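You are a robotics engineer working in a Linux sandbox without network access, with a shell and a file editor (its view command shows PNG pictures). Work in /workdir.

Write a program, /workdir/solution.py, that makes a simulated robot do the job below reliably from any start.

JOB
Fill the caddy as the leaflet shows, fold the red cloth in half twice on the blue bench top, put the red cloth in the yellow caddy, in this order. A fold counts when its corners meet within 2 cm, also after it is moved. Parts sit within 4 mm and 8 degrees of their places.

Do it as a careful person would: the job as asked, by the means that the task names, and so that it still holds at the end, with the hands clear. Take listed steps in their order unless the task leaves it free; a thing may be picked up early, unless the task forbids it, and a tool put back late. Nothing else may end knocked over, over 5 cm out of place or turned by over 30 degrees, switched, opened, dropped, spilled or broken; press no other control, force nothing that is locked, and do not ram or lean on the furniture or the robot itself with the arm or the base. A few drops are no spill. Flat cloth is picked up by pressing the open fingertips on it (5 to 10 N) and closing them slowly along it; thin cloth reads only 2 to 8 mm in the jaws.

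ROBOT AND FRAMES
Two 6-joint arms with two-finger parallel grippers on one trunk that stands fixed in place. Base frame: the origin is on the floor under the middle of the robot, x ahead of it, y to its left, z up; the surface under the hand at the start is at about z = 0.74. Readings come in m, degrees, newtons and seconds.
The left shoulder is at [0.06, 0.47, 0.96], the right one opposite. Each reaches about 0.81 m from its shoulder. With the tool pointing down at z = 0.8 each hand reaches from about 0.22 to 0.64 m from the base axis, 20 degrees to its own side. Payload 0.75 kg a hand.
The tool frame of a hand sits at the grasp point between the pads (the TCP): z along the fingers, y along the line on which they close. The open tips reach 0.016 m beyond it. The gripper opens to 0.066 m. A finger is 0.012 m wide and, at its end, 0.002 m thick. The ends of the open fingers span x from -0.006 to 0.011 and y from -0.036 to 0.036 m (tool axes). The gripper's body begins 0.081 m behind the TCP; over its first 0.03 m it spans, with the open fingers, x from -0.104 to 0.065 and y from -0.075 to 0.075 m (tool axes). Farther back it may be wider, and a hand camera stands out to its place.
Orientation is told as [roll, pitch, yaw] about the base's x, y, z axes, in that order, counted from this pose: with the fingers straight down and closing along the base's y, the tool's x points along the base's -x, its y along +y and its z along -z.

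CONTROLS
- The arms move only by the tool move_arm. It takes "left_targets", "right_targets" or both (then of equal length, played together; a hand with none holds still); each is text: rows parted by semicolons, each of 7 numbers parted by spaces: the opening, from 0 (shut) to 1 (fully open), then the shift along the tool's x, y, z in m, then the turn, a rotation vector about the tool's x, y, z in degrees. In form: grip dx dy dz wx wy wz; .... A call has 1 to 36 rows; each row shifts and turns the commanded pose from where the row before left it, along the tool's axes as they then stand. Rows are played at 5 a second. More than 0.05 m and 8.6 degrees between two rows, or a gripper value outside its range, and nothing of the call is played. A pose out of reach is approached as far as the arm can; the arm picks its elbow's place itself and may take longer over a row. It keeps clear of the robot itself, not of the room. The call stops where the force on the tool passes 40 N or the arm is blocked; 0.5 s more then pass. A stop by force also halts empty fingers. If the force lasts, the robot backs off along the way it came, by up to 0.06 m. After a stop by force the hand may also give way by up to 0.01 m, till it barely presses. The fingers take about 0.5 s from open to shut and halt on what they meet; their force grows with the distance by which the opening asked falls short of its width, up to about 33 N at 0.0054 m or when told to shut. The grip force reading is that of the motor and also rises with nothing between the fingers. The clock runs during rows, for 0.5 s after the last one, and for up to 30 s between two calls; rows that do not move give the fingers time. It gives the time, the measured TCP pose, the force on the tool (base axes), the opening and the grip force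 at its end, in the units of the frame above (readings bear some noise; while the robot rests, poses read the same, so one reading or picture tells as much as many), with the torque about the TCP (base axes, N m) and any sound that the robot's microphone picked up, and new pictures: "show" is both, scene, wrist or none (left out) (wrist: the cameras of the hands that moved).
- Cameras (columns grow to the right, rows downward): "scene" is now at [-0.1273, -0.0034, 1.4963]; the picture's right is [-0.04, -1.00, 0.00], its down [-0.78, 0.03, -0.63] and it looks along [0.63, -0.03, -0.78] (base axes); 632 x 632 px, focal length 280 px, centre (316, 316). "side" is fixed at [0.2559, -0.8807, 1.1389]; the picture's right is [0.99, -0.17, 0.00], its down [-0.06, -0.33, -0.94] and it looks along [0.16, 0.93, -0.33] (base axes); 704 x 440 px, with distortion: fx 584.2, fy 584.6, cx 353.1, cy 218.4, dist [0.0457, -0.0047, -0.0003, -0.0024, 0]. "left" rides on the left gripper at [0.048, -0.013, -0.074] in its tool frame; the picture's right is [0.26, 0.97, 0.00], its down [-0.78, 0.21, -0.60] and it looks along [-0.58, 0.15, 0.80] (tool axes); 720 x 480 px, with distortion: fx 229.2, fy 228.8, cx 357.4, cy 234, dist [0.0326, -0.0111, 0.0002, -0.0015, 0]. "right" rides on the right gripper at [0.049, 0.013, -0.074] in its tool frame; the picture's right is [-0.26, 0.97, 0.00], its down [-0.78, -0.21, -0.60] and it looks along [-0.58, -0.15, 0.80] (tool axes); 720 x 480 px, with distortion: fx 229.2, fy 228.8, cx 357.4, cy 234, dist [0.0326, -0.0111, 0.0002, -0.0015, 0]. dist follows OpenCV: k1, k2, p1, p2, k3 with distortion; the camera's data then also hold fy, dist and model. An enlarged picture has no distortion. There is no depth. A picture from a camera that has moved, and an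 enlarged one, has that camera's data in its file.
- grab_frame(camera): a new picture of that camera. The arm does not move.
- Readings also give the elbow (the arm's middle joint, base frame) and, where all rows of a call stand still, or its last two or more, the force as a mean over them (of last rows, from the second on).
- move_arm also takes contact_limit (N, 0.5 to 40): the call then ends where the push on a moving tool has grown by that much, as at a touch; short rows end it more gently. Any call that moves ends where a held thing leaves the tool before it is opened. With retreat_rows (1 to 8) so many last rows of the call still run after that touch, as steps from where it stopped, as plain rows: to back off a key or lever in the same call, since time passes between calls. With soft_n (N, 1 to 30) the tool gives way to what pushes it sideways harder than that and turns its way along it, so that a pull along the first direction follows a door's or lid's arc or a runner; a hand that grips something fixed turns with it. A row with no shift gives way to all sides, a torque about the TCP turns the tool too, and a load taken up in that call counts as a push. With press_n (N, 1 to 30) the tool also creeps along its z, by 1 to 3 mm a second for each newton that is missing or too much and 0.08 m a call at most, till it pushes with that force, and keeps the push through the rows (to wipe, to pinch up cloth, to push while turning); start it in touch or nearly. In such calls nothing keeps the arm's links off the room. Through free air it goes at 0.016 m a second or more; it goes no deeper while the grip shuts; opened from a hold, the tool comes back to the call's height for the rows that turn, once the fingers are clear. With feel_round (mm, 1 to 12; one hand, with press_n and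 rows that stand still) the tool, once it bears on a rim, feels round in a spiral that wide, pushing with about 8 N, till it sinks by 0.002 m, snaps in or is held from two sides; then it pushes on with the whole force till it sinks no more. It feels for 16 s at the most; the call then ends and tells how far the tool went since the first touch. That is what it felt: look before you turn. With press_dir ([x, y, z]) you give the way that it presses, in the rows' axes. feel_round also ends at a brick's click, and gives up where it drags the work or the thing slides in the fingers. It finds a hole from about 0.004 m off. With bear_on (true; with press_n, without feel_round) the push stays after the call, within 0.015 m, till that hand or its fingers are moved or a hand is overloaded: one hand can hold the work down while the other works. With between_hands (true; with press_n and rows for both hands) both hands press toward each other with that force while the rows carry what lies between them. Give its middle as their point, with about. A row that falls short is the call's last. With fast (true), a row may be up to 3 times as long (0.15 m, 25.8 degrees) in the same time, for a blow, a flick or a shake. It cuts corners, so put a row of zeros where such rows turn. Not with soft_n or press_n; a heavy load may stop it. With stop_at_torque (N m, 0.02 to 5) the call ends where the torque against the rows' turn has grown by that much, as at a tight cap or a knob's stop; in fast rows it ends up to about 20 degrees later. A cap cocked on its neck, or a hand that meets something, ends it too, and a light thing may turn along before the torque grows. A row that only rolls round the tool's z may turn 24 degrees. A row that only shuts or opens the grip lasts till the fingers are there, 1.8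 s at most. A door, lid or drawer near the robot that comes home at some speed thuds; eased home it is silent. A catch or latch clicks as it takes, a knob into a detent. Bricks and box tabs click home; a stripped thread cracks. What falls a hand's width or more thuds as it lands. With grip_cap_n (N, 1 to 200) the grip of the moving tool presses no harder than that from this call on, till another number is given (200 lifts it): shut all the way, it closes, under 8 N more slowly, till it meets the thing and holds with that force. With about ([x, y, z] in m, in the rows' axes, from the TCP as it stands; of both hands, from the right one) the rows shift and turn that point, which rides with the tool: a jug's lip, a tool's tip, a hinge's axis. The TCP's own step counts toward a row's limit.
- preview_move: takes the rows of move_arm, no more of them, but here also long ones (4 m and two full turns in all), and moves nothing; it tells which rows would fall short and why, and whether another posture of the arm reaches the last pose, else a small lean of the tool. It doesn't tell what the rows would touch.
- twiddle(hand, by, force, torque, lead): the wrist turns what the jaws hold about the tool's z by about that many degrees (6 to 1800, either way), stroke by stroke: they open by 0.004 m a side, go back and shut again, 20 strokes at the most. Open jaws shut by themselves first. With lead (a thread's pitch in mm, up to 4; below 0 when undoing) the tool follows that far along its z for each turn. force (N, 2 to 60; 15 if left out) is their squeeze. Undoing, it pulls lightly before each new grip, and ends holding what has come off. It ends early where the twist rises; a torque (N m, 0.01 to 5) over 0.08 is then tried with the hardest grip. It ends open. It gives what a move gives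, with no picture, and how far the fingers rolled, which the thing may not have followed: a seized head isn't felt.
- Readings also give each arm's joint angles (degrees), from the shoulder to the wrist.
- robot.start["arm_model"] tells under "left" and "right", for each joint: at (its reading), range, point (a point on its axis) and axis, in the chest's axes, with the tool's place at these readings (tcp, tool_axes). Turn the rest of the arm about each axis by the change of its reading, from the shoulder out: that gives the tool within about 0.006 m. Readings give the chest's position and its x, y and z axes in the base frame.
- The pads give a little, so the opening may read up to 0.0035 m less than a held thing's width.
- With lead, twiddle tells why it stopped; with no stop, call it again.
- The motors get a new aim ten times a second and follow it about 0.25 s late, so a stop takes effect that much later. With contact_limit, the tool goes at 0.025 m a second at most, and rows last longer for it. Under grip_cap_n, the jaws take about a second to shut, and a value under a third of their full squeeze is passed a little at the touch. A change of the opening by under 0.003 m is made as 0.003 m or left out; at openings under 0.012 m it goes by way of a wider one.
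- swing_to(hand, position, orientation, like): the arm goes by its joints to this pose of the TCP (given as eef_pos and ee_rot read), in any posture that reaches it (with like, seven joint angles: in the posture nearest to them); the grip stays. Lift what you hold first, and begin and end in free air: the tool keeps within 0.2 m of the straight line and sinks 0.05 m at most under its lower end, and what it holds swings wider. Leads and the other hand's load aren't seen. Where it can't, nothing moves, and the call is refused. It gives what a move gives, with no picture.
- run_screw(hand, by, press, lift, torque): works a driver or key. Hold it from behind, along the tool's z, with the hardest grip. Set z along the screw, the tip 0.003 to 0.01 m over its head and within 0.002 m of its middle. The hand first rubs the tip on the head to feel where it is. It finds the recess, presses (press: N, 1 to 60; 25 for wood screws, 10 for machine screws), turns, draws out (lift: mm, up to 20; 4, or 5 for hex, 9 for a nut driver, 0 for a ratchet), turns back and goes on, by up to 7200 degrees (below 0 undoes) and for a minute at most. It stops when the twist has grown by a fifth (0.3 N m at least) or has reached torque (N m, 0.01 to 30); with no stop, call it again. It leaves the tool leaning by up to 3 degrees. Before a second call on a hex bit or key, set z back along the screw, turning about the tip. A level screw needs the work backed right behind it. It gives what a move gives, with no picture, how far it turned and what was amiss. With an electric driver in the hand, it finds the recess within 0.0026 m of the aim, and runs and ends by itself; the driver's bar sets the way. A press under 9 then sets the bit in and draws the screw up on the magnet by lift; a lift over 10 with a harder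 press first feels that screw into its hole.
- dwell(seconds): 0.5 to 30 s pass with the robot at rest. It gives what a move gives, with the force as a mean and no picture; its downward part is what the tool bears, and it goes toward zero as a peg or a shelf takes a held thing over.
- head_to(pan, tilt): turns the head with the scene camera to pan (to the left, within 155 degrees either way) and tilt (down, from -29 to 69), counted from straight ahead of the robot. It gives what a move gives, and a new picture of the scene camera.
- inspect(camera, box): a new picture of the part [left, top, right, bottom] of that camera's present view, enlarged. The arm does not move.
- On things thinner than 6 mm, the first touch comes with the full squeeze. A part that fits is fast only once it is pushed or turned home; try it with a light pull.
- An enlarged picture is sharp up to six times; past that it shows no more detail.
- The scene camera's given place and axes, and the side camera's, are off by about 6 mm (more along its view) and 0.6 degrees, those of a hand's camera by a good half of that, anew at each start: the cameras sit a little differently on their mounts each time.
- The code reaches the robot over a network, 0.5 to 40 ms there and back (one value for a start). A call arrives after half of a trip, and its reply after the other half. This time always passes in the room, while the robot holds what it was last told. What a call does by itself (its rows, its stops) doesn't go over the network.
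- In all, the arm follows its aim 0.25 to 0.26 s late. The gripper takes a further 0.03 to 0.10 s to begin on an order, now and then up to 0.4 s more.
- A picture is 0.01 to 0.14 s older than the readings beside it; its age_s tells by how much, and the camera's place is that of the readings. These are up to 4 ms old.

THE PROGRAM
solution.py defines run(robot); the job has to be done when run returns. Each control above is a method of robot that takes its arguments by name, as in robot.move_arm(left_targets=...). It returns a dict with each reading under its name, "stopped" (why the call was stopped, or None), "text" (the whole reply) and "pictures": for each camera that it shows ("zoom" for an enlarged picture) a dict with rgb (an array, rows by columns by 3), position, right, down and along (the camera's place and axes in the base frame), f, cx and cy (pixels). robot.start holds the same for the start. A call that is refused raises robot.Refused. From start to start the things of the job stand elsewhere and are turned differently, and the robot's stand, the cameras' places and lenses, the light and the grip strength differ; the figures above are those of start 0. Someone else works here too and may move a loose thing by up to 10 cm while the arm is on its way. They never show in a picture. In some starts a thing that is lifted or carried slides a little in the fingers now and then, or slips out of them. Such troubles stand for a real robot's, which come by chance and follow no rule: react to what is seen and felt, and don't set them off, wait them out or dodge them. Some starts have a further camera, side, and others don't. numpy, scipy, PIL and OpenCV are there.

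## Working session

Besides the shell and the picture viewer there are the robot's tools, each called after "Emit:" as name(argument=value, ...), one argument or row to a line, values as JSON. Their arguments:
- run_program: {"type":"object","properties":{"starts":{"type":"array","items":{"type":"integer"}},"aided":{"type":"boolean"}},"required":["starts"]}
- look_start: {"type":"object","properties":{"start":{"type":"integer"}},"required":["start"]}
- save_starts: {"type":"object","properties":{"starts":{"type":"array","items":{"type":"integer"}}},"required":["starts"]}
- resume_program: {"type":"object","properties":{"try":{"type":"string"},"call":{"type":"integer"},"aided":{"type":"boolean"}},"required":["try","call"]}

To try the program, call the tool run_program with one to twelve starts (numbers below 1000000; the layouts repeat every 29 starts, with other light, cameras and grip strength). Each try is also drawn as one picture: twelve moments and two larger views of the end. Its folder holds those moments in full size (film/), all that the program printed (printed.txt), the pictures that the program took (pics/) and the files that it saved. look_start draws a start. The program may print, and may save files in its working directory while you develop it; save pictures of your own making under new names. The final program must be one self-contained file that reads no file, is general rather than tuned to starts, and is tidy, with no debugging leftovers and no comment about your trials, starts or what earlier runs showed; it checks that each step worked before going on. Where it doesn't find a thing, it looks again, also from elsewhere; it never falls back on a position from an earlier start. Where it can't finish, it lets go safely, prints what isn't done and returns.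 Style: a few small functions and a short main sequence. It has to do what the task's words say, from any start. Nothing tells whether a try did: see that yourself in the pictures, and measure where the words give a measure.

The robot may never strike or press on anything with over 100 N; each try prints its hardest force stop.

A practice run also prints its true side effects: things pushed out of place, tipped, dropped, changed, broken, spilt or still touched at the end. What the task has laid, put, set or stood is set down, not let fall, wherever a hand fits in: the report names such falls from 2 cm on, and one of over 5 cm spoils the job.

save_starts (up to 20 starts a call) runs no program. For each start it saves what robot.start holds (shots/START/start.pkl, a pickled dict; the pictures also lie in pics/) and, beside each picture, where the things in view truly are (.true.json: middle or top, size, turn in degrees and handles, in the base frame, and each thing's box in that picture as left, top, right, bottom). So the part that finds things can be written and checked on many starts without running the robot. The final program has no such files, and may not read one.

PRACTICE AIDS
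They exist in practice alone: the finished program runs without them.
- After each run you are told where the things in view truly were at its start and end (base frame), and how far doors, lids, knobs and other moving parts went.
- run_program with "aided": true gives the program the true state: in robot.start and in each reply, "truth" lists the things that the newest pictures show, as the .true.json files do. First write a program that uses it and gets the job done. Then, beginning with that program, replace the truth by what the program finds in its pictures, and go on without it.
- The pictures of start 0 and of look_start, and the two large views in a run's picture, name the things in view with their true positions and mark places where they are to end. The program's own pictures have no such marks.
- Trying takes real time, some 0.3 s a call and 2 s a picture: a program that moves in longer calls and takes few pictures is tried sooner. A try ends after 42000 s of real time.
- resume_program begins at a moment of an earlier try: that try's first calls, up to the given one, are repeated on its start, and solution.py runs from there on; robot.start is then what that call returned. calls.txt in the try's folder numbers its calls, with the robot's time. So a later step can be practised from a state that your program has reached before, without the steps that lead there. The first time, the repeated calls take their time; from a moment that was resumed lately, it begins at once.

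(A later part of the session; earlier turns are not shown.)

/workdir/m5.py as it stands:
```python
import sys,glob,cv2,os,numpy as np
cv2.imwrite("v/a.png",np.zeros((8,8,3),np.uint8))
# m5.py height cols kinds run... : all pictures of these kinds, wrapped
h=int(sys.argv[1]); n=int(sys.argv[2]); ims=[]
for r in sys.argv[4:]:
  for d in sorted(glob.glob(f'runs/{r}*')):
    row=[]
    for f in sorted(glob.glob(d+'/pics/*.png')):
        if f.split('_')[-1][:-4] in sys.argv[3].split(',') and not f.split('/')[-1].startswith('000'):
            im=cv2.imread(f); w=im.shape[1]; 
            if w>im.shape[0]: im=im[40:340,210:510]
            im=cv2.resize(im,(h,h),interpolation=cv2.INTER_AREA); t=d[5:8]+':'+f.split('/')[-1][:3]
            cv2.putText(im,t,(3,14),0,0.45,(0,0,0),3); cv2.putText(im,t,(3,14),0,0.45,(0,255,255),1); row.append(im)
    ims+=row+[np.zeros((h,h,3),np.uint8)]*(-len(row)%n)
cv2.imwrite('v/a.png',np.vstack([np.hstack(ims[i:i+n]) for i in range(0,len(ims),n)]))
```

Emit:
run_program(
  starts=[6,12,21,16,19,22,23,28,14,15,7,9],
  aided=true,
)

```text
start 6: the program ran to its end; ended at 132 s after 105 calls; force stops 0; side effects: tap cloth is still touched; picture: runs/069_start6/film.png
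truly, at the start (base frame, m): red capped bottle middle [0.347, -0.332, 0.782], turned 48.0 degrees; green capped bottle middle [0.399, -0.254, 0.782], turned -22.0 degrees; blue capped bottle middle [0.354, -0.482, 0.782], turned -89.0 degrees; purple capped bottle middle [0.318, -0.593, 0.782], turned -29.0 degrees; small spirit bottle middle [0.311, -0.209, 0.785], turned -120.0 degrees; thermometer case middle [0.661, -0.174, 0.807], turned -106.0 degrees; black labelling marker middle [0.674, -0.128, 0.807], turned -106.0 degrees; red cloth middle [0.455, 0.02, 0.741], its own corners [[0.285, 0.205, 0.741], [0.318, -0.176, 0.742], [0.616, -0.159, 0.741], [0.583, 0.221, 0.741]], 100% lying open; blue bench top top [0.61, -0.095, 0.74], turned -90.0 degrees; yellow caddy top [0.574, -0.518, 0.745], turned 119.0 degrees; yellow caddy middle [0.56, -0.494, 0.757], turned 119.0 degrees; pen stand middle [0.667, -0.151, 0.755], turned -106.0 degrees
truly, at the end (base frame, m): red capped bottle middle [0.347, -0.332, 0.782], turned 48.0 degrees; green capped bottle middle [0.399, -0.254, 0.782], turned -22.0 degrees; blue capped bottle middle [0.354, -0.482, 0.782], turned -89.0 degrees; purple capped bottle middle [0.318, -0.593, 0.782], turned -29.0 degrees; small spirit bottle middle [0.311, -0.209, 0.785], turned -120.0 degrees; thermometer case middle [0.661, -0.174, 0.807], turned -106.0 degrees; black labelling marker middle [0.674, -0.128, 0.807], turned -106.0 degrees; red cloth middle [0.441, 0.456, 0.747], its own corners [[0.358, 0.537, 0.743], [0.429, 0.573, 0.74], [0.416, 0.567, 0.749], [0.371, 0.527, 0.741]], 25% lying open; blue bench top top [0.61, -0.095, 0.74], turned -90.0 degrees; yellow caddy top [0.574, -0.518, 0.745], turned 119.0 degrees

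start 12: the program ran to its end; ended at 250 s after 178 calls; force stops 0; side effects: none; picture: runs/069_start12/film.png
truly, at the start (base frame, m): red capped bottle middle [0.269, -0.446, 0.782], turned -63.0 degrees; green capped bottle middle [0.274, -0.356, 0.782], turned -107.0 degrees; blue capped bottle middle [0.263, -0.554, 0.782], turned -49.0 degrees; purple capped bottle middle [0.42, -0.227, 0.782], turned 9.0 degrees; small spirit bottle middle [0.35, -0.222, 0.785], turned 122.0 degrees; thermometer case middle [0.643, -0.229, 0.807], turned -94.0 degrees; black labelling marker middle [0.646, -0.181, 0.807], turned -94.0 degrees; red cloth middle [0.415, 0.072, 0.741], its own corners [[0.259, 0.269, 0.741], [0.263, -0.113, 0.742], [0.562, -0.119, 0.741], [0.558, 0.263, 0.741]], 100% lying open; blue bench top top [0.56, -0.095, 0.74], turned -90.0 degrees; yellow caddy top [0.467, -0.477, 0.745], turned 75.0 degrees; yellow caddy middle [0.474, -0.45, 0.757], turned 75.0 degrees; leaflet middle [0.682, 0.089, 0.873], turned -89.0 degrees; pen stand middle [0.645, -0.205, 0.755], turned -94.0 degrees
truly, at the end (base frame, m): red capped bottle middle [0.269, -0.446, 0.782], turned -63.0 degrees; green capped bottle middle [0.274, -0.356, 0.782], turned -107.0 degrees; blue capped bottle middle [0.263, -0.554, 0.782], turned -49.0 degrees; purple capped bottle middle [0.42, -0.227, 0.782], turned 9.0 degrees; small spirit bottle middle [0.35, -0.222, 0.785], turned 122.0 degrees; thermometer case middle [0.643, -0.229, 0.807], turned -94.0 degrees; black labelling marker middle [0.646, -0.181, 0.807], turned -94.0 degrees; red cloth middle [0.348, 0.165, 0.746], its own corners [[0.258, 0.237, 0.743], [0.274, 0.258, 0.741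], [0.282, 0.249, 0.749], [0.268, 0.226, 0.741]], 26% lying open; blue bench top top [0.56, -0.095, 0.74], turned -90.0 degrees; yellow caddy top [0.467, -0.477, 0.745], turned 75.0 degrees; yellow caddy middle [0.474, -0.45, 0.757], turned 75.0 degrees

start 21: the program ran to its end; ended at 140 s after 112 calls; force stops 0; side effects: tap cloth is still touched; picture: runs/069_start21/film.png
truly, at the start (base frame, m): red capped bottle middle [0.276, -0.443, 0.782], turned 178.0 degrees; green capped bottle middle [0.284, -0.244, 0.782], turned 101.0 degrees; blue capped bottle middle [0.326, -0.587, 0.782], turned 141.0 degrees; purple capped bottle middle [0.334, -0.172, 0.782], turned 89.0 degrees; small spirit bottle middle [0.439, -0.173, 0.785], turned -179.0 degrees; thermometer case middle [0.614, -0.236, 0.807], turned -87.0 degrees; black labelling marker middle [0.612, -0.188, 0.807], turned -87.0 degrees; red cloth middle [0.377, 0.079, 0.741], its own corners [[0.209, 0.266, 0.741], [0.237, -0.115, 0.742], [0.536, -0.102, 0.741], [0.508, 0.278, 0.741]], 100% lying open; blue bench top top [0.56, -0.045, 0.74], turned -90.0 degrees; yellow caddy top [0.447, -0.434, 0.745], turned 91.0 degrees; yellow caddy middle [0.447, -0.406, 0.757], turned 91.0 degrees; pen stand middle [0.613, -0.212, 0.755], turned -87.0 degrees
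truly, at the end (base frame, m): red capped bottle middle [0.276, -0.443, 0.782], turned 178.0 degrees; green capped bottle middle [0.284, -0.244, 0.782], turned 101.0 degrees; blue capped bottle middle [0.326, -0.587, 0.782], turned 141.0 degrees; purple capped bottle middle [0.334, -0.172, 0.782], turned 89.0 degrees; small spirit bottle middle [0.439, -0.173, 0.785], turned -179.0 degrees; thermometer case middle [0.614, -0.236, 0.807], turned -87.0 degrees; black labelling marker middle [0.612, -0.188, 0.807], turned -87.0 degrees; red cloth middle [0.413, 0.493, 0.746], its own corners [[0.353, 0.592, 0.743], [0.363, 0.568, 0.774], [0.354, 0.549, 0.782], [0.359, 0.576, 0.741]], 26% lying open; blue bench top top [0.56, -0.045, 0.74], turned -90.0 degrees; yellow caddy top [0.447, -0.434, 0.745], turned 91.0 degrees; sample bottle middle [0.848, 0.43, 0.807], turned -80.0 degrees; sample bottle middle [0.86, 0.51, 0.807], turned -75.0 degrees; yellow caddy middle [0.447, -0.406, 0.757], turned 91.0 degrees

start 16: the program ran to its end; ended at 132 s after 99 calls; force stops 0; side effects: tap cloth is still touched; picture: runs/069_start16/film.png
truly, at the start (base frame, m): red capped bottle middle [0.245, -0.377, 0.782], turned -179.0 degrees; green capped bottle middle [0.29, -0.186, 0.782], turned -55.0 degrees; blue capped bottle middle [0.268, -0.467, 0.782], turned 67.0 degrees; purple capped bottle middle [0.285, -0.256, 0.782], turned -70.0 degrees; small spirit bottle middle [0.296, -0.33, 0.785], turned 51.0 degrees; thermometer case middle [0.594, -0.124, 0.807], turned -88.0 degrees; black labelling marker middle [0.593, -0.076, 0.807], turned -88.0 degrees; red cloth middle [0.383, 0.118, 0.741], its own corners [[0.239, 0.324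, 0.741], [0.221, -0.058, 0.742], [0.518, -0.081, 0.741], [0.537, 0.3, 0.741]], 100% lying open; blue bench top top [0.56, 0.005, 0.74], turned -90.0 degrees; yellow caddy top [0.521, -0.32, 0.745], turned -121.0 degrees; yellow caddy middle [0.507, -0.344, 0.757], turned -121.0 degrees; pen stand middle [0.593, -0.1, 0.755], turned -88.0 degrees; leaflet middle [0.765, 0.106, 0.873], turned -94.0 degrees
truly, at the end (base frame, m): red capped bottle middle [0.245, -0.377, 0.782], turned -179.0 degrees; green capped bottle middle [0.29, -0.186, 0.782], turned -55.0 degrees; blue capped bottle middle [0.268, -0.467, 0.782], turned 67.0 degrees; purple capped bottle middle [0.285, -0.256, 0.782], turned -70.0 degrees; small spirit bottle middle [0.296, -0.33, 0.785], turned 51.0 degrees; thermometer case middle [0.594, -0.124, 0.807], turned -88.0 degrees; black labelling marker middle [0.593, -0.076, 0.807], turned -88.0 degrees; red cloth middle [0.418, 0.54, 0.745], its own corners [[0.337, 0.629, 0.743], [0.35, 0.632, 0.745], [0.354, 0.615, 0.754], [0.344, 0.623, 0.741]], 27% lying open; blue bench top top [0.56, 0.005, 0.74], turned -90.0 degrees; yellow caddy top [0.521, -0.32, 0.745], turned -121.0 degrees; sample bottle middle [0.848, 0.48, 0.807], turned -80.0 degrees; sample bottle middle [0.86, 0.56, 0.807], turned -75.0 degrees

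start 19: the program ran to its end; ended at 189 s after 134 calls; force stops 0; side effects: tap cloth is still touched; picture: runs/069_start19/film.png
truly, at the start (base frame, m): red capped bottle middle [0.289, -0.35, 0.782], turned 92.0 degrees; green capped bottle middle [0.371, -0.133, 0.782], turned 115.0 degrees; blue capped bottle middle [0.24, -0.276, 0.782], turned -91.0 degrees; purple capped bottle middle [0.265, -0.432, 0.782], turned -9.0 degrees; small spirit bottle middle [0.232, -0.227, 0.785], turned -100.0 degrees; thermometer case middle [0.604, -0.099, 0.807], turned -100.0 degrees; black labelling marker middle [0.612, -0.052, 0.807], turned -100.0 degrees; red cloth middle [0.418, 0.088, 0.741], its own corners [[0.254, 0.279, 0.741], [0.274, -0.103, 0.742], [0.573, -0.097, 0.741], [0.553, 0.285, 0.741]], 100% lying open; blue bench top top [0.56, 0.005, 0.74], turned -90.0 degrees; yellow caddy top [0.509, -0.32, 0.745], turned -172.0 degrees; yellow caddy middle [0.481, -0.324, 0.757], turned -172.0 degrees; pen stand middle [0.608, -0.076, 0.755], turned -100.0 degrees; leaflet middle [0.769, 0.062, 0.873], turned -94.0 degrees
truly, at the end (base frame, m): red capped bottle middle [0.289, -0.35, 0.782], turned 92.0 degrees; green capped bottle middle [0.372, -0.139, 0.782], turned 115.0 degrees; blue capped bottle middle [0.24, -0.276, 0.782], turned -91.0 degrees; purple capped bottle middle [0.265, -0.432, 0.782], turned -9.0 degrees; small spirit bottle middle [0.232, -0.227, 0.785], turned -100.0 degrees; thermometer case middle [0.604, -0.099, 0.807], turned -100.0 degrees; black labelling marker middle [0.612, -0.052, 0.807], turned -100.0 degrees; red cloth middle [0.408, 0.54, 0.75], its own corners [[0.343, 0.633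, 0.741], [0.371, 0.628, 0.758], [0.368, 0.625, 0.762], [0.359, 0.628, 0.741]], 23% lying open; blue bench top top [0.56, 0.005, 0.74], turned -90.0 degrees; yellow caddy top [0.509, -0.32, 0.745], turned -172.0 degrees; sample bottle middle [0.848, 0.48, 0.807], turned -80.0 degrees; sample bottle middle [0.86, 0.56, 0.807], turned -75.0 degrees

start 22: the program ran to its end; ended at 125 s after 96 calls; force stops 0; side effects: tap cloth is still touched; picture: runs/069_start22/film.png
truly, at the start (base frame, m): red capped bottle middle [0.297, -0.306, 0.782], turned -107.0 degrees; green capped bottle middle [0.274, -0.135, 0.782], turned -90.0 degrees; blue capped bottle middle [0.319, -0.209, 0.782], turned -173.0 degrees; purple capped bottle middle [0.34, -0.522, 0.782], turned 178.0 degrees; small spirit bottle middle [0.29, -0.4, 0.785], turned 161.0 degrees; thermometer case middle [0.663, -0.127, 0.807], turned -81.0 degrees; black labelling marker middle [0.655, -0.08, 0.807], turned -81.0 degrees; red cloth middle [0.388, 0.114, 0.741], its own corners [[0.209, 0.29, 0.741], [0.261, -0.089, 0.742], [0.558, -0.057, 0.741], [0.506, 0.321, 0.741]], 100% lying open; blue bench top top [0.56, 0.005, 0.74], turned -90.0 degrees; yellow caddy top [0.554, -0.321, 0.745], turned 172.0 degrees; yellow caddy middle [0.526, -0.317, 0.757], turned 172.0 degrees; pen stand middle [0.659, -0.104, 0.755], turned -81.0 degrees; leaflet middle [0.727, 0.201, 0.873], turned -99.0 degrees
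truly, at the end (base frame, m): red capped bottle middle [0.297, -0.306, 0.782], turned -107.0 degrees; green capped bottle middle [0.274, -0.135, 0.782], turned -90.0 degrees; blue capped bottle middle [0.319, -0.209, 0.782], turned -173.0 degrees; purple capped bottle middle [0.34, -0.522, 0.782], turned 178.0 degrees; small spirit bottle middle [0.29, -0.4, 0.785], turned 161.0 degrees; thermometer case middle [0.663, -0.127, 0.807], turned -81.0 degrees; black labelling marker middle [0.655, -0.08, 0.807], turned -81.0 degrees; red cloth middle [0.41, 0.535, 0.744], its own corners [[0.329, 0.619, 0.743], [0.343, 0.64, 0.738], [0.365, 0.628, 0.746], [0.34, 0.607, 0.741]], 29% lying open; blue bench top top [0.56, 0.005, 0.74], turned -90.0 degrees; yellow caddy top [0.554, -0.321, 0.745], turned 172.0 degrees

start 23: the program ran to its end; ended at 230 s after 164 calls; force stops 0; side effects: none; picture: runs/069_start23/film.png
truly, at the start (base frame, m): red capped bottle middle [0.268, -0.536, 0.782], turned 158.0 degrees; green capped bottle middle [0.476, -0.12, 0.782], turned 154.0 degrees; blue capped bottle middle [0.276, -0.342, 0.782], turned -62.0 degrees; purple capped bottle middle [0.237, -0.421, 0.782], turned -87.0 degrees; small spirit bottle middle [0.385, -0.136, 0.785], turned 146.0 degrees; thermometer case middle [0.615, -0.082, 0.807], turned -71.0 degrees; black labelling marker middle [0.599, -0.037, 0.807], turned -71.0 degrees; red cloth middle [0.385, 0.134, 0.741], its own corners [[0.227, 0.329, 0.741], [0.236, -0.053, 0.742], [0.534, -0.055, 0.741], [0.526, 0.327, 0.741]], 100% lying open; blue bench top top [0.56, 0.005, 0.74], turned -90.0 degrees; yellow caddy top [0.453, -0.36, 0.745], turned 12.0 degrees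; pen stand middle [0.607, -0.06, 0.755], turned -71.0 degrees; yellow caddy middle [0.48, -0.354, 0.757], turned 12.0 degrees; leaflet middle [0.773, 0.085, 0.873], turned -90.0 degrees
truly, at the end (base frame, m): red capped bottle middle [0.268, -0.536, 0.782], turned 158.0 degrees; green capped bottle middle [0.476, -0.12, 0.782], turned 154.0 degrees; blue capped bottle middle [0.276, -0.342, 0.782], turned -62.0 degrees; purple capped bottle middle [0.237, -0.421, 0.782], turned -87.0 degrees; small spirit bottle middle [0.385, -0.136, 0.785], turned 146.0 degrees; thermometer case middle [0.615, -0.082, 0.807], turned -71.0 degrees; black labelling marker middle [0.599, -0.037, 0.807], turned -71.0 degrees; red cloth middle [0.391, 0.082, 0.755], its own corners [[0.271, 0.246, 0.741], [0.322, 0.046, 0.741], [0.413, 0.088, 0.741], [0.392, 0.161, 0.741]], 40% lying open; blue bench top top [0.56, 0.005, 0.74], turned -90.0 degrees; yellow caddy top [0.453, -0.36, 0.745], turned 12.0 degrees

start 28: the program ran to its end; ended at 135 s after 110 calls; force stops 0; side effects: tap cloth is still touched; picture: runs/069_start28/film.png
truly, at the start (base frame, m): red capped bottle middle [0.336, -0.406, 0.782], turned -97.0 degrees; green capped bottle middle [0.446, -0.541, 0.782], turned -136.0 degrees; blue capped bottle middle [0.352, -0.308, 0.782], turned -153.0 degrees; purple capped bottle middle [0.453, -0.121, 0.782], turned -34.0 degrees; small spirit bottle middle [0.337, -0.247, 0.785], turned 89.0 degrees; thermometer case middle [0.589, -0.17, 0.807], turned -99.0 degrees; black labelling marker middle [0.596, -0.122, 0.807], turned -99.0 degrees; red cloth middle [0.419, 0.154, 0.741], its own corners [[0.247, 0.337, 0.741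], [0.284, -0.044, 0.742], [0.582, -0.024, 0.741], [0.545, 0.356, 0.741]], 100% lying open; blue bench top top [0.56, 0.005, 0.74], turned -90.0 degrees; yellow caddy top [0.593, -0.339, 0.745], turned -178.0 degrees; pen stand middle [0.593, -0.146, 0.755], turned -99.0 degrees; yellow caddy middle [0.565, -0.34, 0.757], turned -178.0 degrees; leaflet middle [0.758, 0.078, 0.873], turned -88.0 degrees
truly, at the end (base frame, m): red capped bottle middle [0.336, -0.406, 0.782], turned -97.0 degrees; green capped bottle middle [0.446, -0.541, 0.782], turned -136.0 degrees; blue capped bottle middle [0.352, -0.308, 0.782], turned -153.0 degrees; purple capped bottle middle [0.453, -0.121, 0.782], turned -34.0 degrees; small spirit bottle middle [0.337, -0.247, 0.785], turned 89.0 degrees; thermometer case middle [0.589, -0.17, 0.807], turned -99.0 degrees; black labelling marker middle [0.596, -0.122, 0.807], turned -99.0 degrees; red cloth middle [0.406, 0.506, 0.749], its own corners [[0.353, 0.646, 0.742], [0.359, 0.582, 0.754], [0.304, 0.383, 0.741], [0.365, 0.633, 0.741]], 34% lying open; blue bench top top [0.56, 0.005, 0.74], turned -90.0 degrees; yellow caddy top [0.593, -0.339, 0.745], turned -178.0 degrees; sample bottle middle [0.848, 0.48, 0.807], turned -80.0 degrees; sample bottle middle [0.86, 0.56, 0.807], turned -75.0 degrees

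start 14: the program ran to its end; ended at 114 s after 92 calls; force stops 0; side effects: none; picture: runs/069_start14/film.png
truly, at the start (base frame, m): red capped bottle middle [0.285, -0.339, 0.782], turned -99.0 degrees; green capped bottle middle [0.22, -0.378, 0.782], turned 176.0 degrees; blue capped bottle middle [0.285, -0.238, 0.782], turned -159.0 degrees; purple capped bottle middle [0.408, -0.484, 0.782], turned 85.0 degrees; small spirit bottle middle [0.252, -0.16, 0.785], turned 67.0 degrees; thermometer case middle [0.606, -0.09, 0.807], turned -92.0 degrees; black labelling marker middle [0.608, -0.042, 0.807], turned -92.0 degrees; red cloth middle [0.387, 0.146, 0.741], its own corners [[0.242, 0.352, 0.741], [0.225, -0.031, 0.742], [0.523, -0.053, 0.741], [0.54, 0.328, 0.741]], 100% lying open; blue bench top top [0.56, 0.005, 0.74], turned -90.0 degrees; yellow caddy top [0.455, -0.272, 0.745], turned -90.0 degrees; yellow caddy middle [0.455, -0.3, 0.757], turned -90.0 degrees; pen stand middle [0.607, -0.066, 0.755], turned -92.0 degrees
truly, at the end (base frame, m): red capped bottle middle [0.285, -0.339, 0.782], turned -99.0 degrees; green capped bottle middle [0.22, -0.378, 0.782], turned 176.0 degrees; blue capped bottle middle [0.285, -0.238, 0.782], turned -159.0 degrees; purple capped bottle middle [0.408, -0.484, 0.782], turned 85.0 degrees; small spirit bottle middle [0.252, -0.16, 0.785], turned 67.0 degrees; thermometer case middle [0.606, -0.09, 0.807], turned -92.0 degrees; black labelling marker middle [0.608, -0.042, 0.807], turned -92.0 degrees; red cloth middle [0.366, 0.298, 0.747], its own corners [[0.29, 0.387, 0.741], [0.307, 0.391, 0.754], [0.307, 0.377, 0.769], [0.336, 0.391, 0.741]], 27% lying open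; blue bench top top [0.56, 0.005, 0.74], turned -90.0 degrees; yellow caddy top [0.455, -0.272, 0.745], turned -90.0 degrees

start 15: the program ran to its end; ended at 123 s after 95 calls; force stops 0; side effects: tap cloth is still touched; picture: runs/069_start15/film.png
truly, at the start (base frame, m): red capped bottle middle [0.269, -0.39, 0.782], turned 78.0 degrees; green capped bottle middle [0.504, -0.156, 0.782], turned 27.0 degrees; blue capped bottle middle [0.258, -0.124, 0.782], turned -127.0 degrees; purple capped bottle middle [0.266, -0.27, 0.782], turned -100.0 degrees; small spirit bottle middle [0.333, -0.142, 0.785], turned -177.0 degrees; thermometer case middle [0.601, -0.099, 0.807], turned -97.0 degrees; black labelling marker middle [0.606, -0.051, 0.807], turned -97.0 degrees; red cloth middle [0.405, 0.165, 0.741], its own corners [[0.226, 0.342, 0.741], [0.277, -0.037, 0.742], [0.574, -0.007, 0.741], [0.524, 0.372, 0.741]], 100% lying open; blue bench top top [0.56, 0.005, 0.74], turned -90.0 degrees; yellow caddy top [0.47, -0.416, 0.745], turned 52.0 degrees; pen stand middle [0.603, -0.075, 0.755], turned -97.0 degrees; yellow caddy middle [0.487, -0.394, 0.757], turned 52.0 degrees; leaflet middle [0.772, 0.074, 0.873], turned -85.0 degrees
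truly, at the end (base frame, m): red capped bottle middle [0.269, -0.39, 0.782], turned 78.0 degrees; green capped bottle middle [0.504, -0.156, 0.782], turned 27.0 degrees; blue capped bottle middle [0.258, -0.124, 0.782], turned -127.0 degrees; purple capped bottle middle [0.266, -0.27, 0.782], turned -100.0 degrees; small spirit bottle middle [0.333, -0.142, 0.785], turned -177.0 degrees; thermometer case middle [0.601, -0.099, 0.807], turned -97.0 degrees; black labelling marker middle [0.606, -0.051, 0.807], turned -97.0 degrees; red cloth middle [0.421, 0.537, 0.745], its own corners [[0.355, 0.631, 0.743], [0.35, 0.627, 0.753], [0.342, 0.618, 0.748], [0.366, 0.619, 0.741]], 29% lying open; blue bench top top [0.56, 0.005, 0.74], turned -90.0 degrees; yellow caddy top [0.47, -0.416, 0.745], turned 52.0 degrees; sample bottle middle [0.848, 0.48, 0.807], turned -80.0 degrees; sample bottle middle [0.86, 0.56, 0.807], turned -75.0 degrees

start 7: the program ran to its end; ended at 119 s after 94 calls; force stops 0; side effects: none; picture: runs/069_start7/film.png
truly, at the start (base frame, m): red capped bottle middle [0.364, -0.163, 0.782], turned 6.0 degrees; green capped bottle middle [0.26, -0.416, 0.782], turned 12.0 degrees; blue capped bottle middle [0.33, -0.567, 0.782], turned -50.0 degrees; purple capped bottle middle [0.254, -0.259, 0.782], turned 51.0 degrees; small spirit bottle middle [0.254, -0.187, 0.785], turned 55.0 degrees; thermometer case middle [0.611, -0.166, 0.807], turned -107.0 degrees; black labelling marker middle [0.625, -0.12, 0.807], turned -107.0 degrees; red cloth middle [0.384, 0.06, 0.741], its own corners [[0.226, 0.256, 0.741], [0.234, -0.127, 0.742], [0.533, -0.13, 0.741], [0.525, 0.252, 0.741]], 100% lying open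; blue bench top top [0.56, -0.045, 0.74], turned -90.0 degrees; yellow caddy top [0.455, -0.322, 0.745], turned -90.0 degrees; yellow caddy middle [0.455, -0.35, 0.757], turned -90.0 degrees; pen stand middle [0.618, -0.143, 0.755], turned -107.0 degrees
truly, at the end (base frame, m): red capped bottle middle [0.364, -0.163, 0.782], turned 4.0 degrees; green capped bottle middle [0.26, -0.416, 0.782], turned 12.0 degrees; blue capped bottle middle [0.33, -0.567, 0.782], turned -50.0 degrees; purple capped bottle middle [0.254, -0.259, 0.782], turned 51.0 degrees; small spirit bottle middle [0.254, -0.187, 0.785], turned 55.0 degrees; thermometer case middle [0.611, -0.166, 0.807], turned -107.0 degrees; black labelling marker middle [0.625, -0.12, 0.807], turned -107.0 degrees; red cloth middle [0.381, 0.065, 0.741], its own corners [[0.22, 0.253, 0.741], [0.238, -0.125, 0.742], [0.536, -0.119, 0.741], [0.51, 0.261, 0.741]], 100% lying open; blue bench top top [0.56, -0.045, 0.74], turned -90.0 degrees; yellow caddy top [0.455, -0.322, 0.745], turned -90.0 degrees; pen stand middle [0.618, -0.143, 0.755], turned -107.0 degrees; yellow caddy middle [0.455, -0.35, 0.757], turned -90.0 degrees; leaflet middle [0.754, 0.155, 0.873], turned -92.0 degrees

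start 9: the program ran to its end; ended at 161 s after 127 calls; force stops 0; side effects: none; picture: runs/069_start9/film.png
truly, at the start (base frame, m): red capped bottle middle [0.308, -0.341, 0.782], turned 22.0 degrees; green capped bottle middle [0.327, -0.114, 0.782], turned 60.0 degrees; blue capped bottle middle [0.295, -0.469, 0.782], turned -121.0 degrees; purple capped bottle middle [0.396, -0.117, 0.782], turned -16.0 degrees; small spirit bottle middle [0.231, -0.137, 0.785], turned 102.0 degrees; thermometer case middle [0.635, -0.163, 0.807], turned -106.0 degrees; black labelling marker middle [0.648, -0.116, 0.807], turned -106.0 degrees; red cloth middle [0.41, 0.104, 0.741], its own corners [[0.246, 0.295, 0.741], [0.266, -0.088, 0.742], [0.565, -0.081, 0.741], [0.545, 0.301, 0.741]], 100% lying open; blue bench top top [0.56, 0.005, 0.74], turned -90.0 degrees; yellow caddy top [0.524, -0.359, 0.745], turned 179.0 degrees; yellow caddy middle [0.496, -0.358, 0.757], turned 179.0 degrees
truly, at the end (base frame, m): red capped bottle middle [0.308, -0.341, 0.782], turned 22.0 degrees; green capped bottle middle [0.327, -0.114, 0.782], turned 60.0 degrees; blue capped bottle middle [0.295, -0.469, 0.782], turned -121.0 degrees; purple capped bottle middle [0.398, -0.118, 0.782], turned -18.0 degrees; small spirit bottle middle [0.231, -0.137, 0.785], turned 102.0 degrees; thermometer case middle [0.635, -0.163, 0.807], turned -106.0 degrees; black labelling marker middle [0.648, -0.116, 0.807], turned -106.0 degrees; red cloth middle [0.364, 0.151, 0.753], its own corners [[0.295, 0.292, 0.742], [0.302, 0.281, 0.752], [0.418, 0.041, 0.762], [0.377, 0.164, 0.741]], 30% lying open; blue bench top top [0.56, 0.005, 0.74], turned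 -90.0 degrees; yellow caddy top [0.524, -0.359, 0.745], turned 179.0 degrees
```

```bash
cd /workdir; for k in 6 12 21 16 19 22; do echo "== $k"; grep -vE "^(calib|TEXT|press|sight|  seen|STOP|FIRM|under|laid l|shut l|size|  File|    )" runs/069_start$k/log.txt | sed "s/, /,/g; s/  */ /g" | cut -c1-118; done
```

```text
== 6
6 {'skew': 0,'off': 0,'inset': 0.019,'op': 0.7,'pull': 0.02,'far': 0.66,'tail': 0,'bench': 1}
C see 26.0 [284,208,1] rel [[40,-380,1],[338,-358,0],[298,21,0]] S 492 pairs 298 298 0.743 1.0 
NIP l 0.0025 28.2 [-1.9 -0.8 0.2 -0.3 -0.2 -0.2]
NIP r 0.0025 28.3 [-0.3 -1.4 0.3 0.1 -0.1 -0.2]
C up 70.2 [297,412,47] rel [[-4,-380,1],[2,-391,2],[15,-24,-5]] S 391 pairs 29 13 0.933 0.1 
C see 81.6 [350,407,3] rel [[-26,-383,1],[-18,-392,-2],[6,-17,-2]] S 393 pairs 18 13 0.76 0.51 
C see 81.6 [350,407,3] rel [[-26,-383,1],[-18,-392,-2],[6,-17,-2]] S 393 pairs 18 13 0.76 0.51 
NIP l 0.0029 27.8 [ 2. -4.9 1. -0.6 -0.2 -0.6]
g [24. 37. 0.]
C a 105.3 [338,382,3] rel [[88,-250,104],[86,-257,104],[12,-11,-2]] S 291 pairs 16 7 0.86 0.39 
 tool [[278,-17,84],[13,1,-18],[6,-1,-16],[267,-6,80]] 0.0029 27.9
C c 109.2 [336,382,3] rel [[64,-20,67],[70,-25,67],[13,-11,-2]] S 100 pairs 17 8 0.82 0.25 
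C laid 112.3 [303,360,3] rel [[51,20,23],[58,17,23],[15,-6,-2]] S 64 pairs 16 8 0.791 0.25 
 tool [[59,1,12],[10,0,-20],[2,-1,-18],[44,-2,18]] 0.0029 27.9
C see 118.8 [303,360,3] rel [[51,56,-2],[44,44,2],[15,-6,-2]] S 76 pairs 16 14 0.786 0.27 
C see 118.8 [303,360,3] rel [[51,56,-2],[44,44,2],[15,-6,-2]] S 76 pairs 16 14 0.786 0.27 
^^^
<run_path>.Trouble: the bench's edge isn't in view

== 12
12 {'skew': 0.004,'off': 0,'inset': 0.019,'op': 0.7,'pull': 0.02,'far': 0.66,'tail': 0,'bench': 1}
C see 26.6 [267,272,1] rel [[3,-382,1],[302,-388,0],[299,-6,0]] S 492 pairs 299 299 0.743 1.0 
NIP l 0.0022 19.0 [-0.2 -1.3 0.6 -0.1 0. -0.1]
NIP r 0.0022 24.1 [ 3.9 3. 2.2 0.3 -0.8 0.7]
C smoothed 67.3 [275,274,1] rel [[13,-375,1],[272,-384,0],[286,-4,0]] S 471 pairs 286 259 0.759 0.96 
NIP l 0.0022 23.9 [ 0.6 -1.7 1.1 -0.4 -0.7 -0.2]
C smoothed 90.3 [273,274,1] rel [[15,-376,1],[275,-382,0],[292,-8,0]] S 471 pairs 292 260 0.759 0.96 
NIP l 0.0022 24.3 [ 2.4 -3.7 1.4 -0.4 -0.1 -0.4]
C smoothed 110.4 [277,276,1] rel [[11,-375,1],[270,-385,0],[290,-10,0]] S 471 pairs 290 259 0.759 0.94 
NIP l 0.0026 24.1 [ 0.4 -0.7 0.4 -0.3 -0.2 -0. ]
C smoothed 126.6 [299,291,1] rel [[-35,-381,1],[260,-397,0],[246,-17,0]] S 475 pairs 247 295 0.759 0.97 
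NIP r 0.0026 24.2 [ 3.1 3.4 0.2 0.2 -0.7 -0.1]
C up 146.2 [295,418,43] rel [[-16,-379,0],[-13,-390,0],[5,-24,-3]] S 390 pairs 25 11 0.927 0.08 
C see 157.8 [321,438,1] rel [[-5,-383,3],[1,-392,0],[6,-20,0]] S 392 pairs 21 11 0.758 0.53 
C see 157.8 [321,438,1] rel [[-5,-383,3],[1,-392,0],[6,-20,0]] S 392 pairs 21 11 0.758 0.53 
NIP l 0.003 24.2 [ 0. -0.2 1.1 -0.2 -0.6 0.2]
g [20. 41. 0.]
C a 186.2 [310,405,3] rel [[103,-249,102],[99,-254,99],[12,-11,-2]] S 290 pairs 16 7 0.845 0.41 
 tool [[258,-3,120],[6,1,-19],[1,0,-14],[247,7,113]] 0.0022 23.9
C c 190.0 [310,406,3] rel [[67,-10,69],[73,-16,66],[12,-12,-2]] S 100 pairs 17 9 0.812 0.26 
C laid 193.4 [303,404,3] rel [[21,8,22],[29,4,19],[12,-12,-2]] S 35 pairs 17 9 0.784 0.25 
 tool [[27,12,2],[6,2,-19],[-1,1,-14],[15,5,12]] 0.0022 23.9
C see 199.3 [302,403,3] rel [[16,24,-2],[29,14,3],[12,-11,-2]] S 35 pairs 16 17 0.785 0.26 
C see 199.3 [302,403,3] rel [[16,24,-2],[29,14,3],[12,-11,-2]] S 35 pairs 16 17 0.785 0.26 
brink 0.5339 0.5349 0.5226
C slid 214.2 [334,550,2] rel [[16,24,-8],[29,16,2],[13,-10,-1]] S 35 pairs 16 18 0.776 0.27 ('inF',[3,-18],[[159,-182]
C shut 228.0 [344,545,29] rel [[12,22,5],[19,14,4],[10,-7,-13]] S 34 pairs 18 11 0.774 0.25 
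 tool [[23,4,-31],[-1,5,-40],[0,-1,-32],[21,5,-13]] 0.0044 23.7
C hang 232.2 [436,415,266] rel [[16,22,6],[21,15,2],[9,-2,-17]] S 34 pairs 19 9 1.012 0.11 
 tool [[22,4,-33],[-5,5,-39],[-3,0,-32],[18,5,-14]] 0.0041 24.4
C over 237.4 [390,91,248] rel [[15,22,7],[20,15,3],[9,-2,-16]] S 34 pairs 18 9 0.995 0.11 ('inF',[113,-162],[[195,-163
C touch 239.7 [356,135,172] rel [[15,23,7],[20,15,3],[8,-2,-16]] S 35 pairs 18 10 0.919 0.14 ('inF',[79,-118],[[165,-1
C laid 242.8 [294,214,64] rel [[15,22,6],[20,14,1],[8,-2,-18]] S 35 pairs 20 11 0.81 0.23 ('inF',[17,-39],[[161,-162],
C in 249.5 [266,240,3] rel [[16,21,-2],[24,12,6],[10,-11,-2]] S 33 pairs 15 14 0.781 0.26 ('inF',[-9,-16],[[161,-162],
== 21
21 {'skew': 0.004,'off': 0,'inset': 0.019,'op': 0.7,'pull': 0.02,'far': 0.66,'tail': 0,'bench': 1}
C see 26.6 [213,262,1] rel [[29,-381,1],[328,-367,0],[299,13,0]] S 492 pairs 299 299 0.743 1.0 
NIP l 0.0019 32.9 [ 2.8 -6.6 0.4 -0.1 -0.5 -0.6]
NIP r 0.0026 32.9 [ 0.3 6.9 0.1 0.7 -0.5 -0.4]
C smoothed 66.6 [218,258,1] rel [[43,-375,1],[299,-367,0],[290,11,0]] S 474 pairs 290 256 0.758 0.95 
NIP l 0.0026 33.0 [ 1.3 -5.3 0.5 -0.2 -0.1 0.3]
C up 80.4 [265,409,43] rel [[-14,-378,3],[4,-392,3],[5,-24,-2]] S 392 pairs 25 23 0.928 0.09 
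C see 93.5 [301,405,2] rel [[-3,-381,2],[3,-391,-1],[2,-23,-1]] S 391 pairs 23 12 0.758 0.53 
C see 93.5 [301,405,2] rel [[-3,-381,2],[3,-391,-1],[2,-23,-1]] S 391 pairs 23 12 0.758 0.53 
NIP l 0.0026 33.1 [-1.5 -1.2 1.3 -0.5 -0.3 -0.1]
g [18. 38. 0.]
C a 113.5 [298,392,3] rel [[101,-267,100],[92,-264,93],[7,-15,-2]] S 302 pairs 17 12 0.843 0.42 
 tool [[276,-4,114],[5,1,-19],[9,-1,-8],[261,3,111]] 0.0026 33.0
C c 117.3 [298,392,3] rel [[57,-27,70],[53,-35,63],[7,-15,-2]] S 94 pairs 17 11 0.813 0.27 
C laid 120.6 [295,400,3] rel [[9,-21,26],[9,-30,19],[7,-15,-2]] S 37 pairs 17 11 0.778 0.26 
 tool [[17,34,-17],[8,0,-21],[8,-1,-10],[10,24,-5]] 0.0022 33.1
C see 126.5 [294,399,3] rel [[7,-23,31],[-7,-26,31],[7,-15,-2]] S 41 pairs 17 14 0.777 0.26 
C see 126.5 [294,399,3] rel [[7,-23,31],[-7,-26,31],[7,-15,-2]] S 41 pairs 17 14 0.777 0.26 
^^^
<run_path>.Trouble: the bench's edge isn't in view

== 16
16 {'skew': 0,'off': 0,'inset': 0.019,'op': 0.7,'pull': 0.02,'far': 0.66,'tail': 0,'bench': 1}
C see 26.6 [237,315,1] rel [[-16,-382,1],[281,-404,0],[298,-23,0]] S 492 pairs 299 298 0.743 1.0 
NIP l 0.0024 28.4 [-1. -1.6 1.4 -0. -0.4 -0.5]
NIP r 0.0024 27.4 [ 1.1 -2.1 1.9 0.3 -0. -0.1]
C up 66.4 [256,415,63] rel [[4,-381,-11],[7,-389,-5],[22,-9,-7]] S 389 pairs 25 10 0.94 0.1 
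C see 79.3 [302,413,3] rel [[-12,-382,1],[-2,-388,-2],[2,-11,-2]] S 388 pairs 11 12 0.757 0.52 
C see 79.3 [302,413,3] rel [[-12,-382,1],[-2,-388,-2],[2,-11,-2]] S 388 pairs 11 12 0.757 0.52 
NIP l 0.0024 28.2 [ 3.7 -5.2 1. -0.5 -0.4 -0.4]
g [25. 37. 0.]
C a 104.7 [294,398,3] rel [[87,-254,101],[79,-280,86],[6,-6,-2]] S 303 pairs 9 31 0.844 0.43 
 tool [[277,-7,118],[23,-7,-15],[-3,-2,2],[271,-1,115]] 0.0021 28.7
C c 108.6 [293,399,3] rel [[54,-29,69],[73,-51,58],[7,-7,-2]] S 106 pairs 10 31 0.813 0.3 
C laid 112.1 [291,398,3] rel [[9,-20,26],[32,-31,11],[7,-6,-2]] S 46 pairs 9 30 0.769 0.26 
 tool [[33,23,-9],[23,-10,-13],[-1,-7,4],[26,20,-3]] 0.0021 28.1
C see 118.1 [290,399,3] rel [[17,2,1],[19,-17,12],[7,-7,-2]] S 28 pairs 10 22 0.764 0.27 
C see 118.1 [290,399,3] rel [[17,2,1],[19,-17,12],[7,-7,-2]] S 28 pairs 10 22 0.764 0.27 
^^^
<run_path>.Trouble: the bench's edge isn't in view

== 19
19 {'skew': 0.008,'off': 0,'inset': 0.019,'op': 0.7,'pull': 0.02,'far': 0.66,'tail': 0,'bench': 1}
C see 27.3 [257,272,1] rel [[16,-382,1],[315,-379,0],[299,3,0]] S 493 pairs 299 299 0.743 1.0 
NIP l 0.0018 28.0 [-3.3 -1.3 0.7 -0.2 0.1 -0.1]
NIP r 0.0021 28.0 [-3.6 2.4 0.8 0.4 0.1 0.1]
C smoothed 56.0 [277,271,1] rel [[11,-380,1],[251,-395,0],[284,-19,0]] S 468 pairs 284 240 0.758 0.92 
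NIP l 0.0018 27.9 [ 5.4 -4.3 0.9 -0.9 -0.8 -0.2]
C smoothed 79.9 [300,278,1] rel [[-14,-379,1],[231,-401,0],[253,-21,0]] S 463 pairs 254 246 0.76 0.89 
NIP l 0.0023 27.8 [ 5.3 -3.7 0.8 -0.2 -0.8 0.2]
C smoothed 101.0 [318,282,1] rel [[-36,-381,1],[220,-402,0],[217,-22,0]] S 458 pairs 218 257 0.762 0.86 
NIP r 0.0023 27.9 [-4. 0.7 0.6 -0.1 -0.1 0.5]
C up 125.6 [264,397,74] rel [[10,-357,-8],[41,-365,-30],[25,-17,-17]] S 369 pairs 35 39 0.932 0.18 
C see 138.5 [344,407,3] rel [[-9,-381,0],[-12,-377,-2],[2,-13,-2]] S 381 pairs 13 5 0.773 0.46 
C see 138.5 [344,407,3] rel [[-9,-381,0],[-12,-377,-2],[2,-13,-2]] S 381 pairs 13 5 0.773 0.46 
NIP l 0.0026 28.5 [-1.4 -2.7 -0.2 -0.3 -0.5 -0.4]
g [20. 37. 0.]
C a 162.4 [332,383,2] rel [[86,-244,83],[86,-244,82],[15,-4,-1]] S 271 pairs 16 1 0.837 0.38 
 tool [[265,-21,88],[11,0,-6],[11,1,-5],[260,-8,80]] 0.0026 27.9
C c 165.8 [332,383,2] rel [[71,-29,65],[71,-30,64],[15,-4,-1]] S 100 pairs 16 1 0.818 0.24 
C laid 169.1 [325,379,4] rel [[31,-13,15],[30,-14,14],[16,-3,-3]] S 37 pairs 17 2 0.8 0.23 
 tool [[36,15,-1],[4,-4,-3],[4,-4,-2],[20,15,3]] 0.0026 28.1
C see 175.1 [323,379,2] rel [[27,-8,23],[27,-5,21],[17,-4,-1]] S 36 pairs 17 4 0.799 0.23 
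C see 175.1 [323,379,2] rel [[27,-8,23],[27,-5,21],[17,-4,-1]] S 36 pairs 17 4 0.799 0.23 
^^^
<run_path>.Trouble: the bench's edge isn't in view

== 22
22 {'skew': 0,'off': 0,'inset': 0.019,'op': 0.7,'pull': 0.02,'far': 0.66,'tail': 0,'bench': 1}
C see 26.8 [224,290,1] rel [[51,-379,1],[348,-348,0],[297,30,0]] S 492 pairs 299 299 0.743 1.0 
NIP l 0.0025 30.0 [0.5 0.2 0.3 0.1 0.2 0.5]
NIP r 0.0024 30.0 [-1.1 6.2 0.6 0.7 -0.1 0.3]
C up 60.3 [271,403,43] rel [[-8,-378,3],[0,-388,4],[1,-24,-5]] S 388 pairs 25 13 0.93 0.1 
C see 72.2 [322,399,3] rel [[-30,-381,1],[-23,-389,-2],[3,-16,-2]] S 390 pairs 16 11 0.759 0.51 
C see 72.2 [322,399,3] rel [[-30,-381,1],[-23,-389,-2],[3,-16,-2]] S 390 pairs 16 11 0.759 0.51 
NIP l 0.0027 29.9 [ 0.1 -2.3 1.1 -0.1 -0.2 0. ]
g [23. 38. 0.]
C a 98.2 [310,373,3] rel [[91,-265,107],[86,-272,104],[9,-12,-2]] S 304 pairs 15 9 0.85 0.41 
 tool [[270,-13,104],[-1,3,-24],[-8,1,-18],[258,-4,100]] 0.0026 29.9
C c 102.0 [309,374,3] rel [[72,-20,74],[78,-28,70],[10,-12,-2]] S 108 pairs 16 11 0.817 0.27 
C laid 105.4 [302,371,3] rel [[32,4,27],[40,-1,24],[9,-12,-2]] S 47 pairs 15 10 0.77 0.27 
 tool [[29,14,1],[-3,-1,-22],[-11,-2,-17],[19,7,11]] 0.0027 30.1
C see 111.3 [302,371,3] rel [[14,21,-2],[35,7,4],[9,-12,-2]] S 36 pairs 15 26 0.768 0.28 
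C see 111.3 [302,371,3] rel [[14,21,-2],[35,7,4],[9,-12,-2]] S 36 pairs 15 26 0.768 0.28 
^^^
<run_path>.Trouble: the bench's edge isn't in view
```

```bash
cd /workdir && cat > c1.sh <<'E'
#!/bin/bash
# c1.sh run 'starts' regex width
for k in $2; do echo "== $k"; grep -E "$3" /workdir/runs/$1_start$k/log.txt | uniq | sed "s/, /,/g; s/  */ /g; s/\],\[/ /g; s/[][]//g" | cut -c1-${4:-100}; done
E
chmod +x c1.sh; ./c1.sh 069 "23 28 14 15 7 9" "^(NIP|C see|C up|C a|C laid|<run|brink)" 92; python3 m5.py 230 8 zoom 069_start6 069_start12 069_start22
```

```text
== 23
C see 26.7 239,342,1 rel 7,-382,1 305,-385,0 299,-3,0 S 492 pairs 299 298 0.743 1.0 
NIP l 0.0022 23.1  1.5 -1.5 1.1 -0.2 -0.3 0.1
NIP r 0.0022 23.1 -0. 3.6 3.8 0.4 -0.4 0.5
NIP l 0.002 23.1  5. -3.1 0.7 -0.3 -0.3 0.2
NIP l 0.0024 23.3  3.1 -4. 0.8 -0.1 -0.4 0.4
NIP r 0.0024 23.1  0.6 3.4 0.4 0.4 -0.7 1.1
C up 131.3 248,394,31 rel 16,-380,15 43,-382,58 31,-8,28 S 389 pairs 43 51 0.933 0.16 
C see 142.6 292,418,1 rel 4,-382,1 76,-390,0 48,-12,0 S 398 pairs 49 72 0.759 0.6 
NIP l 0.0019 22.3  1.5 -0.8 -0.2 -0.2 -0.2 0.1
C a 163.2 289,415,1 rel 100,-288,110 73,-389,0 49,-10,0 S 396 pairs 50 152 0.851 0.52 
C laid 170.1 288,419,1 rel 32,-28,28 73,-193,1 49,-11,0 S 207 pairs 50 172 0.793 0.34 
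C see 176.0 288,419,1 rel 39,-22,2 73,-193,1 49,-11,0 S 207 pairs 50 175 0.793 0.34 
brink 0.6437 0.6427 0.6323
C laid 223.0 317,258,77 rel 18,-196,-76 107,-157,-76 86,-84,-76 S 211 pairs 142 97 0.822 0.3
== 28
C see 26.7 251,323,1 rel 34,-381,1 332,-364,0 298,16,0 S 492 pairs 299 299 0.743 1.0 
NIP l 0.002 21.3 -1.3 -0.7 0.8 0.1 -0.3 -0.7
NIP r 0.0026 22.4  1.4 5.6 1.2 0.8 -0.4 -0.2
NIP l 0.0026 22.2 -0.3 -0.9 0.5 0. -0.2 -0.7
C up 80.2 284,411,44 rel 1,-380,11 3,-388,13 7,-22,-6 S 388 pairs 24 9 0.94 0.09 
C see 90.9 320,414,3 rel -30,-382,0 -20,-390,-2 12,-13,-2 S 390 pairs 18 14 0.759 0.52 
NIP l 0.0085 21.9 -4.1 -3.3 1. -0.3 -0.3 -0.5
C a 109.7 320,414,3 rel 69,-281,88 -23,-378,-2 12,-13,-2 S 379 pairs 18 162 0.831 0.5 
C laid 116.6 310,410,3 rel 22,-29,24 -43,-254,-2 13,-12,-2 S 257 pairs 18 235 0.78 0.33 
C see 122.5 311,411,3 rel 15,-42,31 -48,-255,-2 12,-12,-2 S 259 pairs 17 224 0.78 0.34 
<run_path>.Trouble: the bench's edge isn't in view
== 14
C see 26.9 250,342,1 rel -15,-383,1 283,-404,0 298,-22,0 S 493 pairs 299 299 0.743 1.0 
NIP l 0.0023 26.0  0.7 -0.1 1.1 -0.4 -0.1 0.1
NIP r 0.0023 25.9 -0.1 5.9 4.5 0.8 -0.1 0.6
C up 60.7 261,395,47 rel -9,-380,1 -7,-378,7 52,-15,20 S 380 pairs 58 7 0.932 0.14 
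C see 72.0 316,393,1 rel -24,-380,3 -18,-372,0 46,3,0 S 390 pairs 46 10 0.76 0.52 
NIP l 0.0026 25.9  0.3 -4. 1.1 -0.8 -0.2 -0.8
C a 96.5 306,368,1 rel 91,-255,101 85,-263,98 45,5,0 S 293 pairs 45 10 0.844 0.42 
C laid 103.5 298,377,1 rel 24,-18,28 33,-23,25 46,4,0 S 47 pairs 46 11 0.774 0.26 
C see 109.4 298,377,1 rel 17,4,13 17,-10,28 46,4,0 S 46 pairs 46 21 0.771 0.27 
<run_path>.Trouble: the cloth isn't where it was
== 15
C see 25.9 231,341,1 rel 47,-380,1 344,-353,0 298,27,0 S 493 pairs 300 299 0.743 1.0 
NIP l 0.0026 25.7  1. -2.3 0.3 -0.2 -0.7 0.1
NIP r 0.0024 26.5  1.5 3.6 2.6 0.6 -0.5 0.5
C up 60.8 267,408,45 rel -5,-381,11 1,-391,11 14,-23,-3 S 391 pairs 27 12 0.939 0.11 
C see 72.5 309,435,3 rel -3,-383,0 5,-393,-2 8,-18,-2 S 393 pairs 20 14 0.757 0.52 
NIP l 0.0026 25.7 -0.6 -4.5 0.9 -0.5 -0.4 -0.3
C a 97.0 307,419,3 rel 85,-258,86 87,-263,86 10,-12,-2 S 290 pairs 16 5 0.838 0.41 
C laid 104.1 302,416,3 rel 6,-22,12 12,-20,12 10,-11,-2 S 26 pairs 15 6 0.775 0.27 
C see 109.9 301,417,2 rel -6,-5,10 -12,-13,4 11,-12,-1 S 24 pairs 16 12 0.767 0.29 
<run_path>.Trouble: the bench's edge isn't in view
== 7
C see 26.4 240,250,1 rel 7,-383,1 306,-387,0 299,-5,0 S 493 pairs 299 299 0.743 1.0 
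NIP l 0.0024 26.5 -0.3 1.2 0.3 -0.2 -0.3 0.2
NIP r 0.0 20.5  3.8 1.3 0.2 0.1 -0.1 0.4
NIP r 0.0 20.8  2.8 3.7 0.4 0.2 -0.9 0. 
NIP r 0.0 17.6 -0.1 2.5 0.3 0.2 -0.2 0.7
NIP r 0.0 18.4 -0.5 -1.4 -0.4 0.1 -0.1 0.3
<run_path>.Trouble: the fingers didn't get hold of the cloth
== 9
C see 26.4 258,294,1 rel 22,-383,1 321,-375,0 299,7,0 S 493 pairs 299 299 0.742 1.0 
NIP l 0.0024 24.6  6.3 -4.5 3.7 -0.9 -0.9 -0.1
NIP r 0.0023 24.1 -4.2 2.4 2.2 0.3 0.3 0.6
C up 67.1 260,403,44 rel 29,-375,36 41,-387,44 10,-26,14 S 391 pairs 31 19 0.936 0.19 
C see 79.1 321,425,1 rel 20,-382,1 66,-396,0 33,-18,0 S 401 pairs 38 48 0.77 0.54 
NIP l 0.0064 19.3 -2.4 -3.8 -0.1 -0.5 -0.1 -0.4
C a 96.2 317,420,1 rel 97,-261,80 68,-394,0 34,-17,0 S 399 pairs 38 158 0.831 0.5 
C laid 103.0 316,426,1 rel 13,-38,14 21,-263,0 33,-21,0 S 264 pairs 39 226 0.777 0.34 
C see 109.1 315,426,1 rel 8,-36,28 22,-263,0 33,-21,0 S 264 pairs 39 229 0.779 0.34 
brink 0.6333 0.6293 0.6196
C laid 154.7 312,250,85 rel 4,-4,-6 121,-209,-62 77,-87,-84 S 250 pairs 143 243 0.825 0.28 (
```

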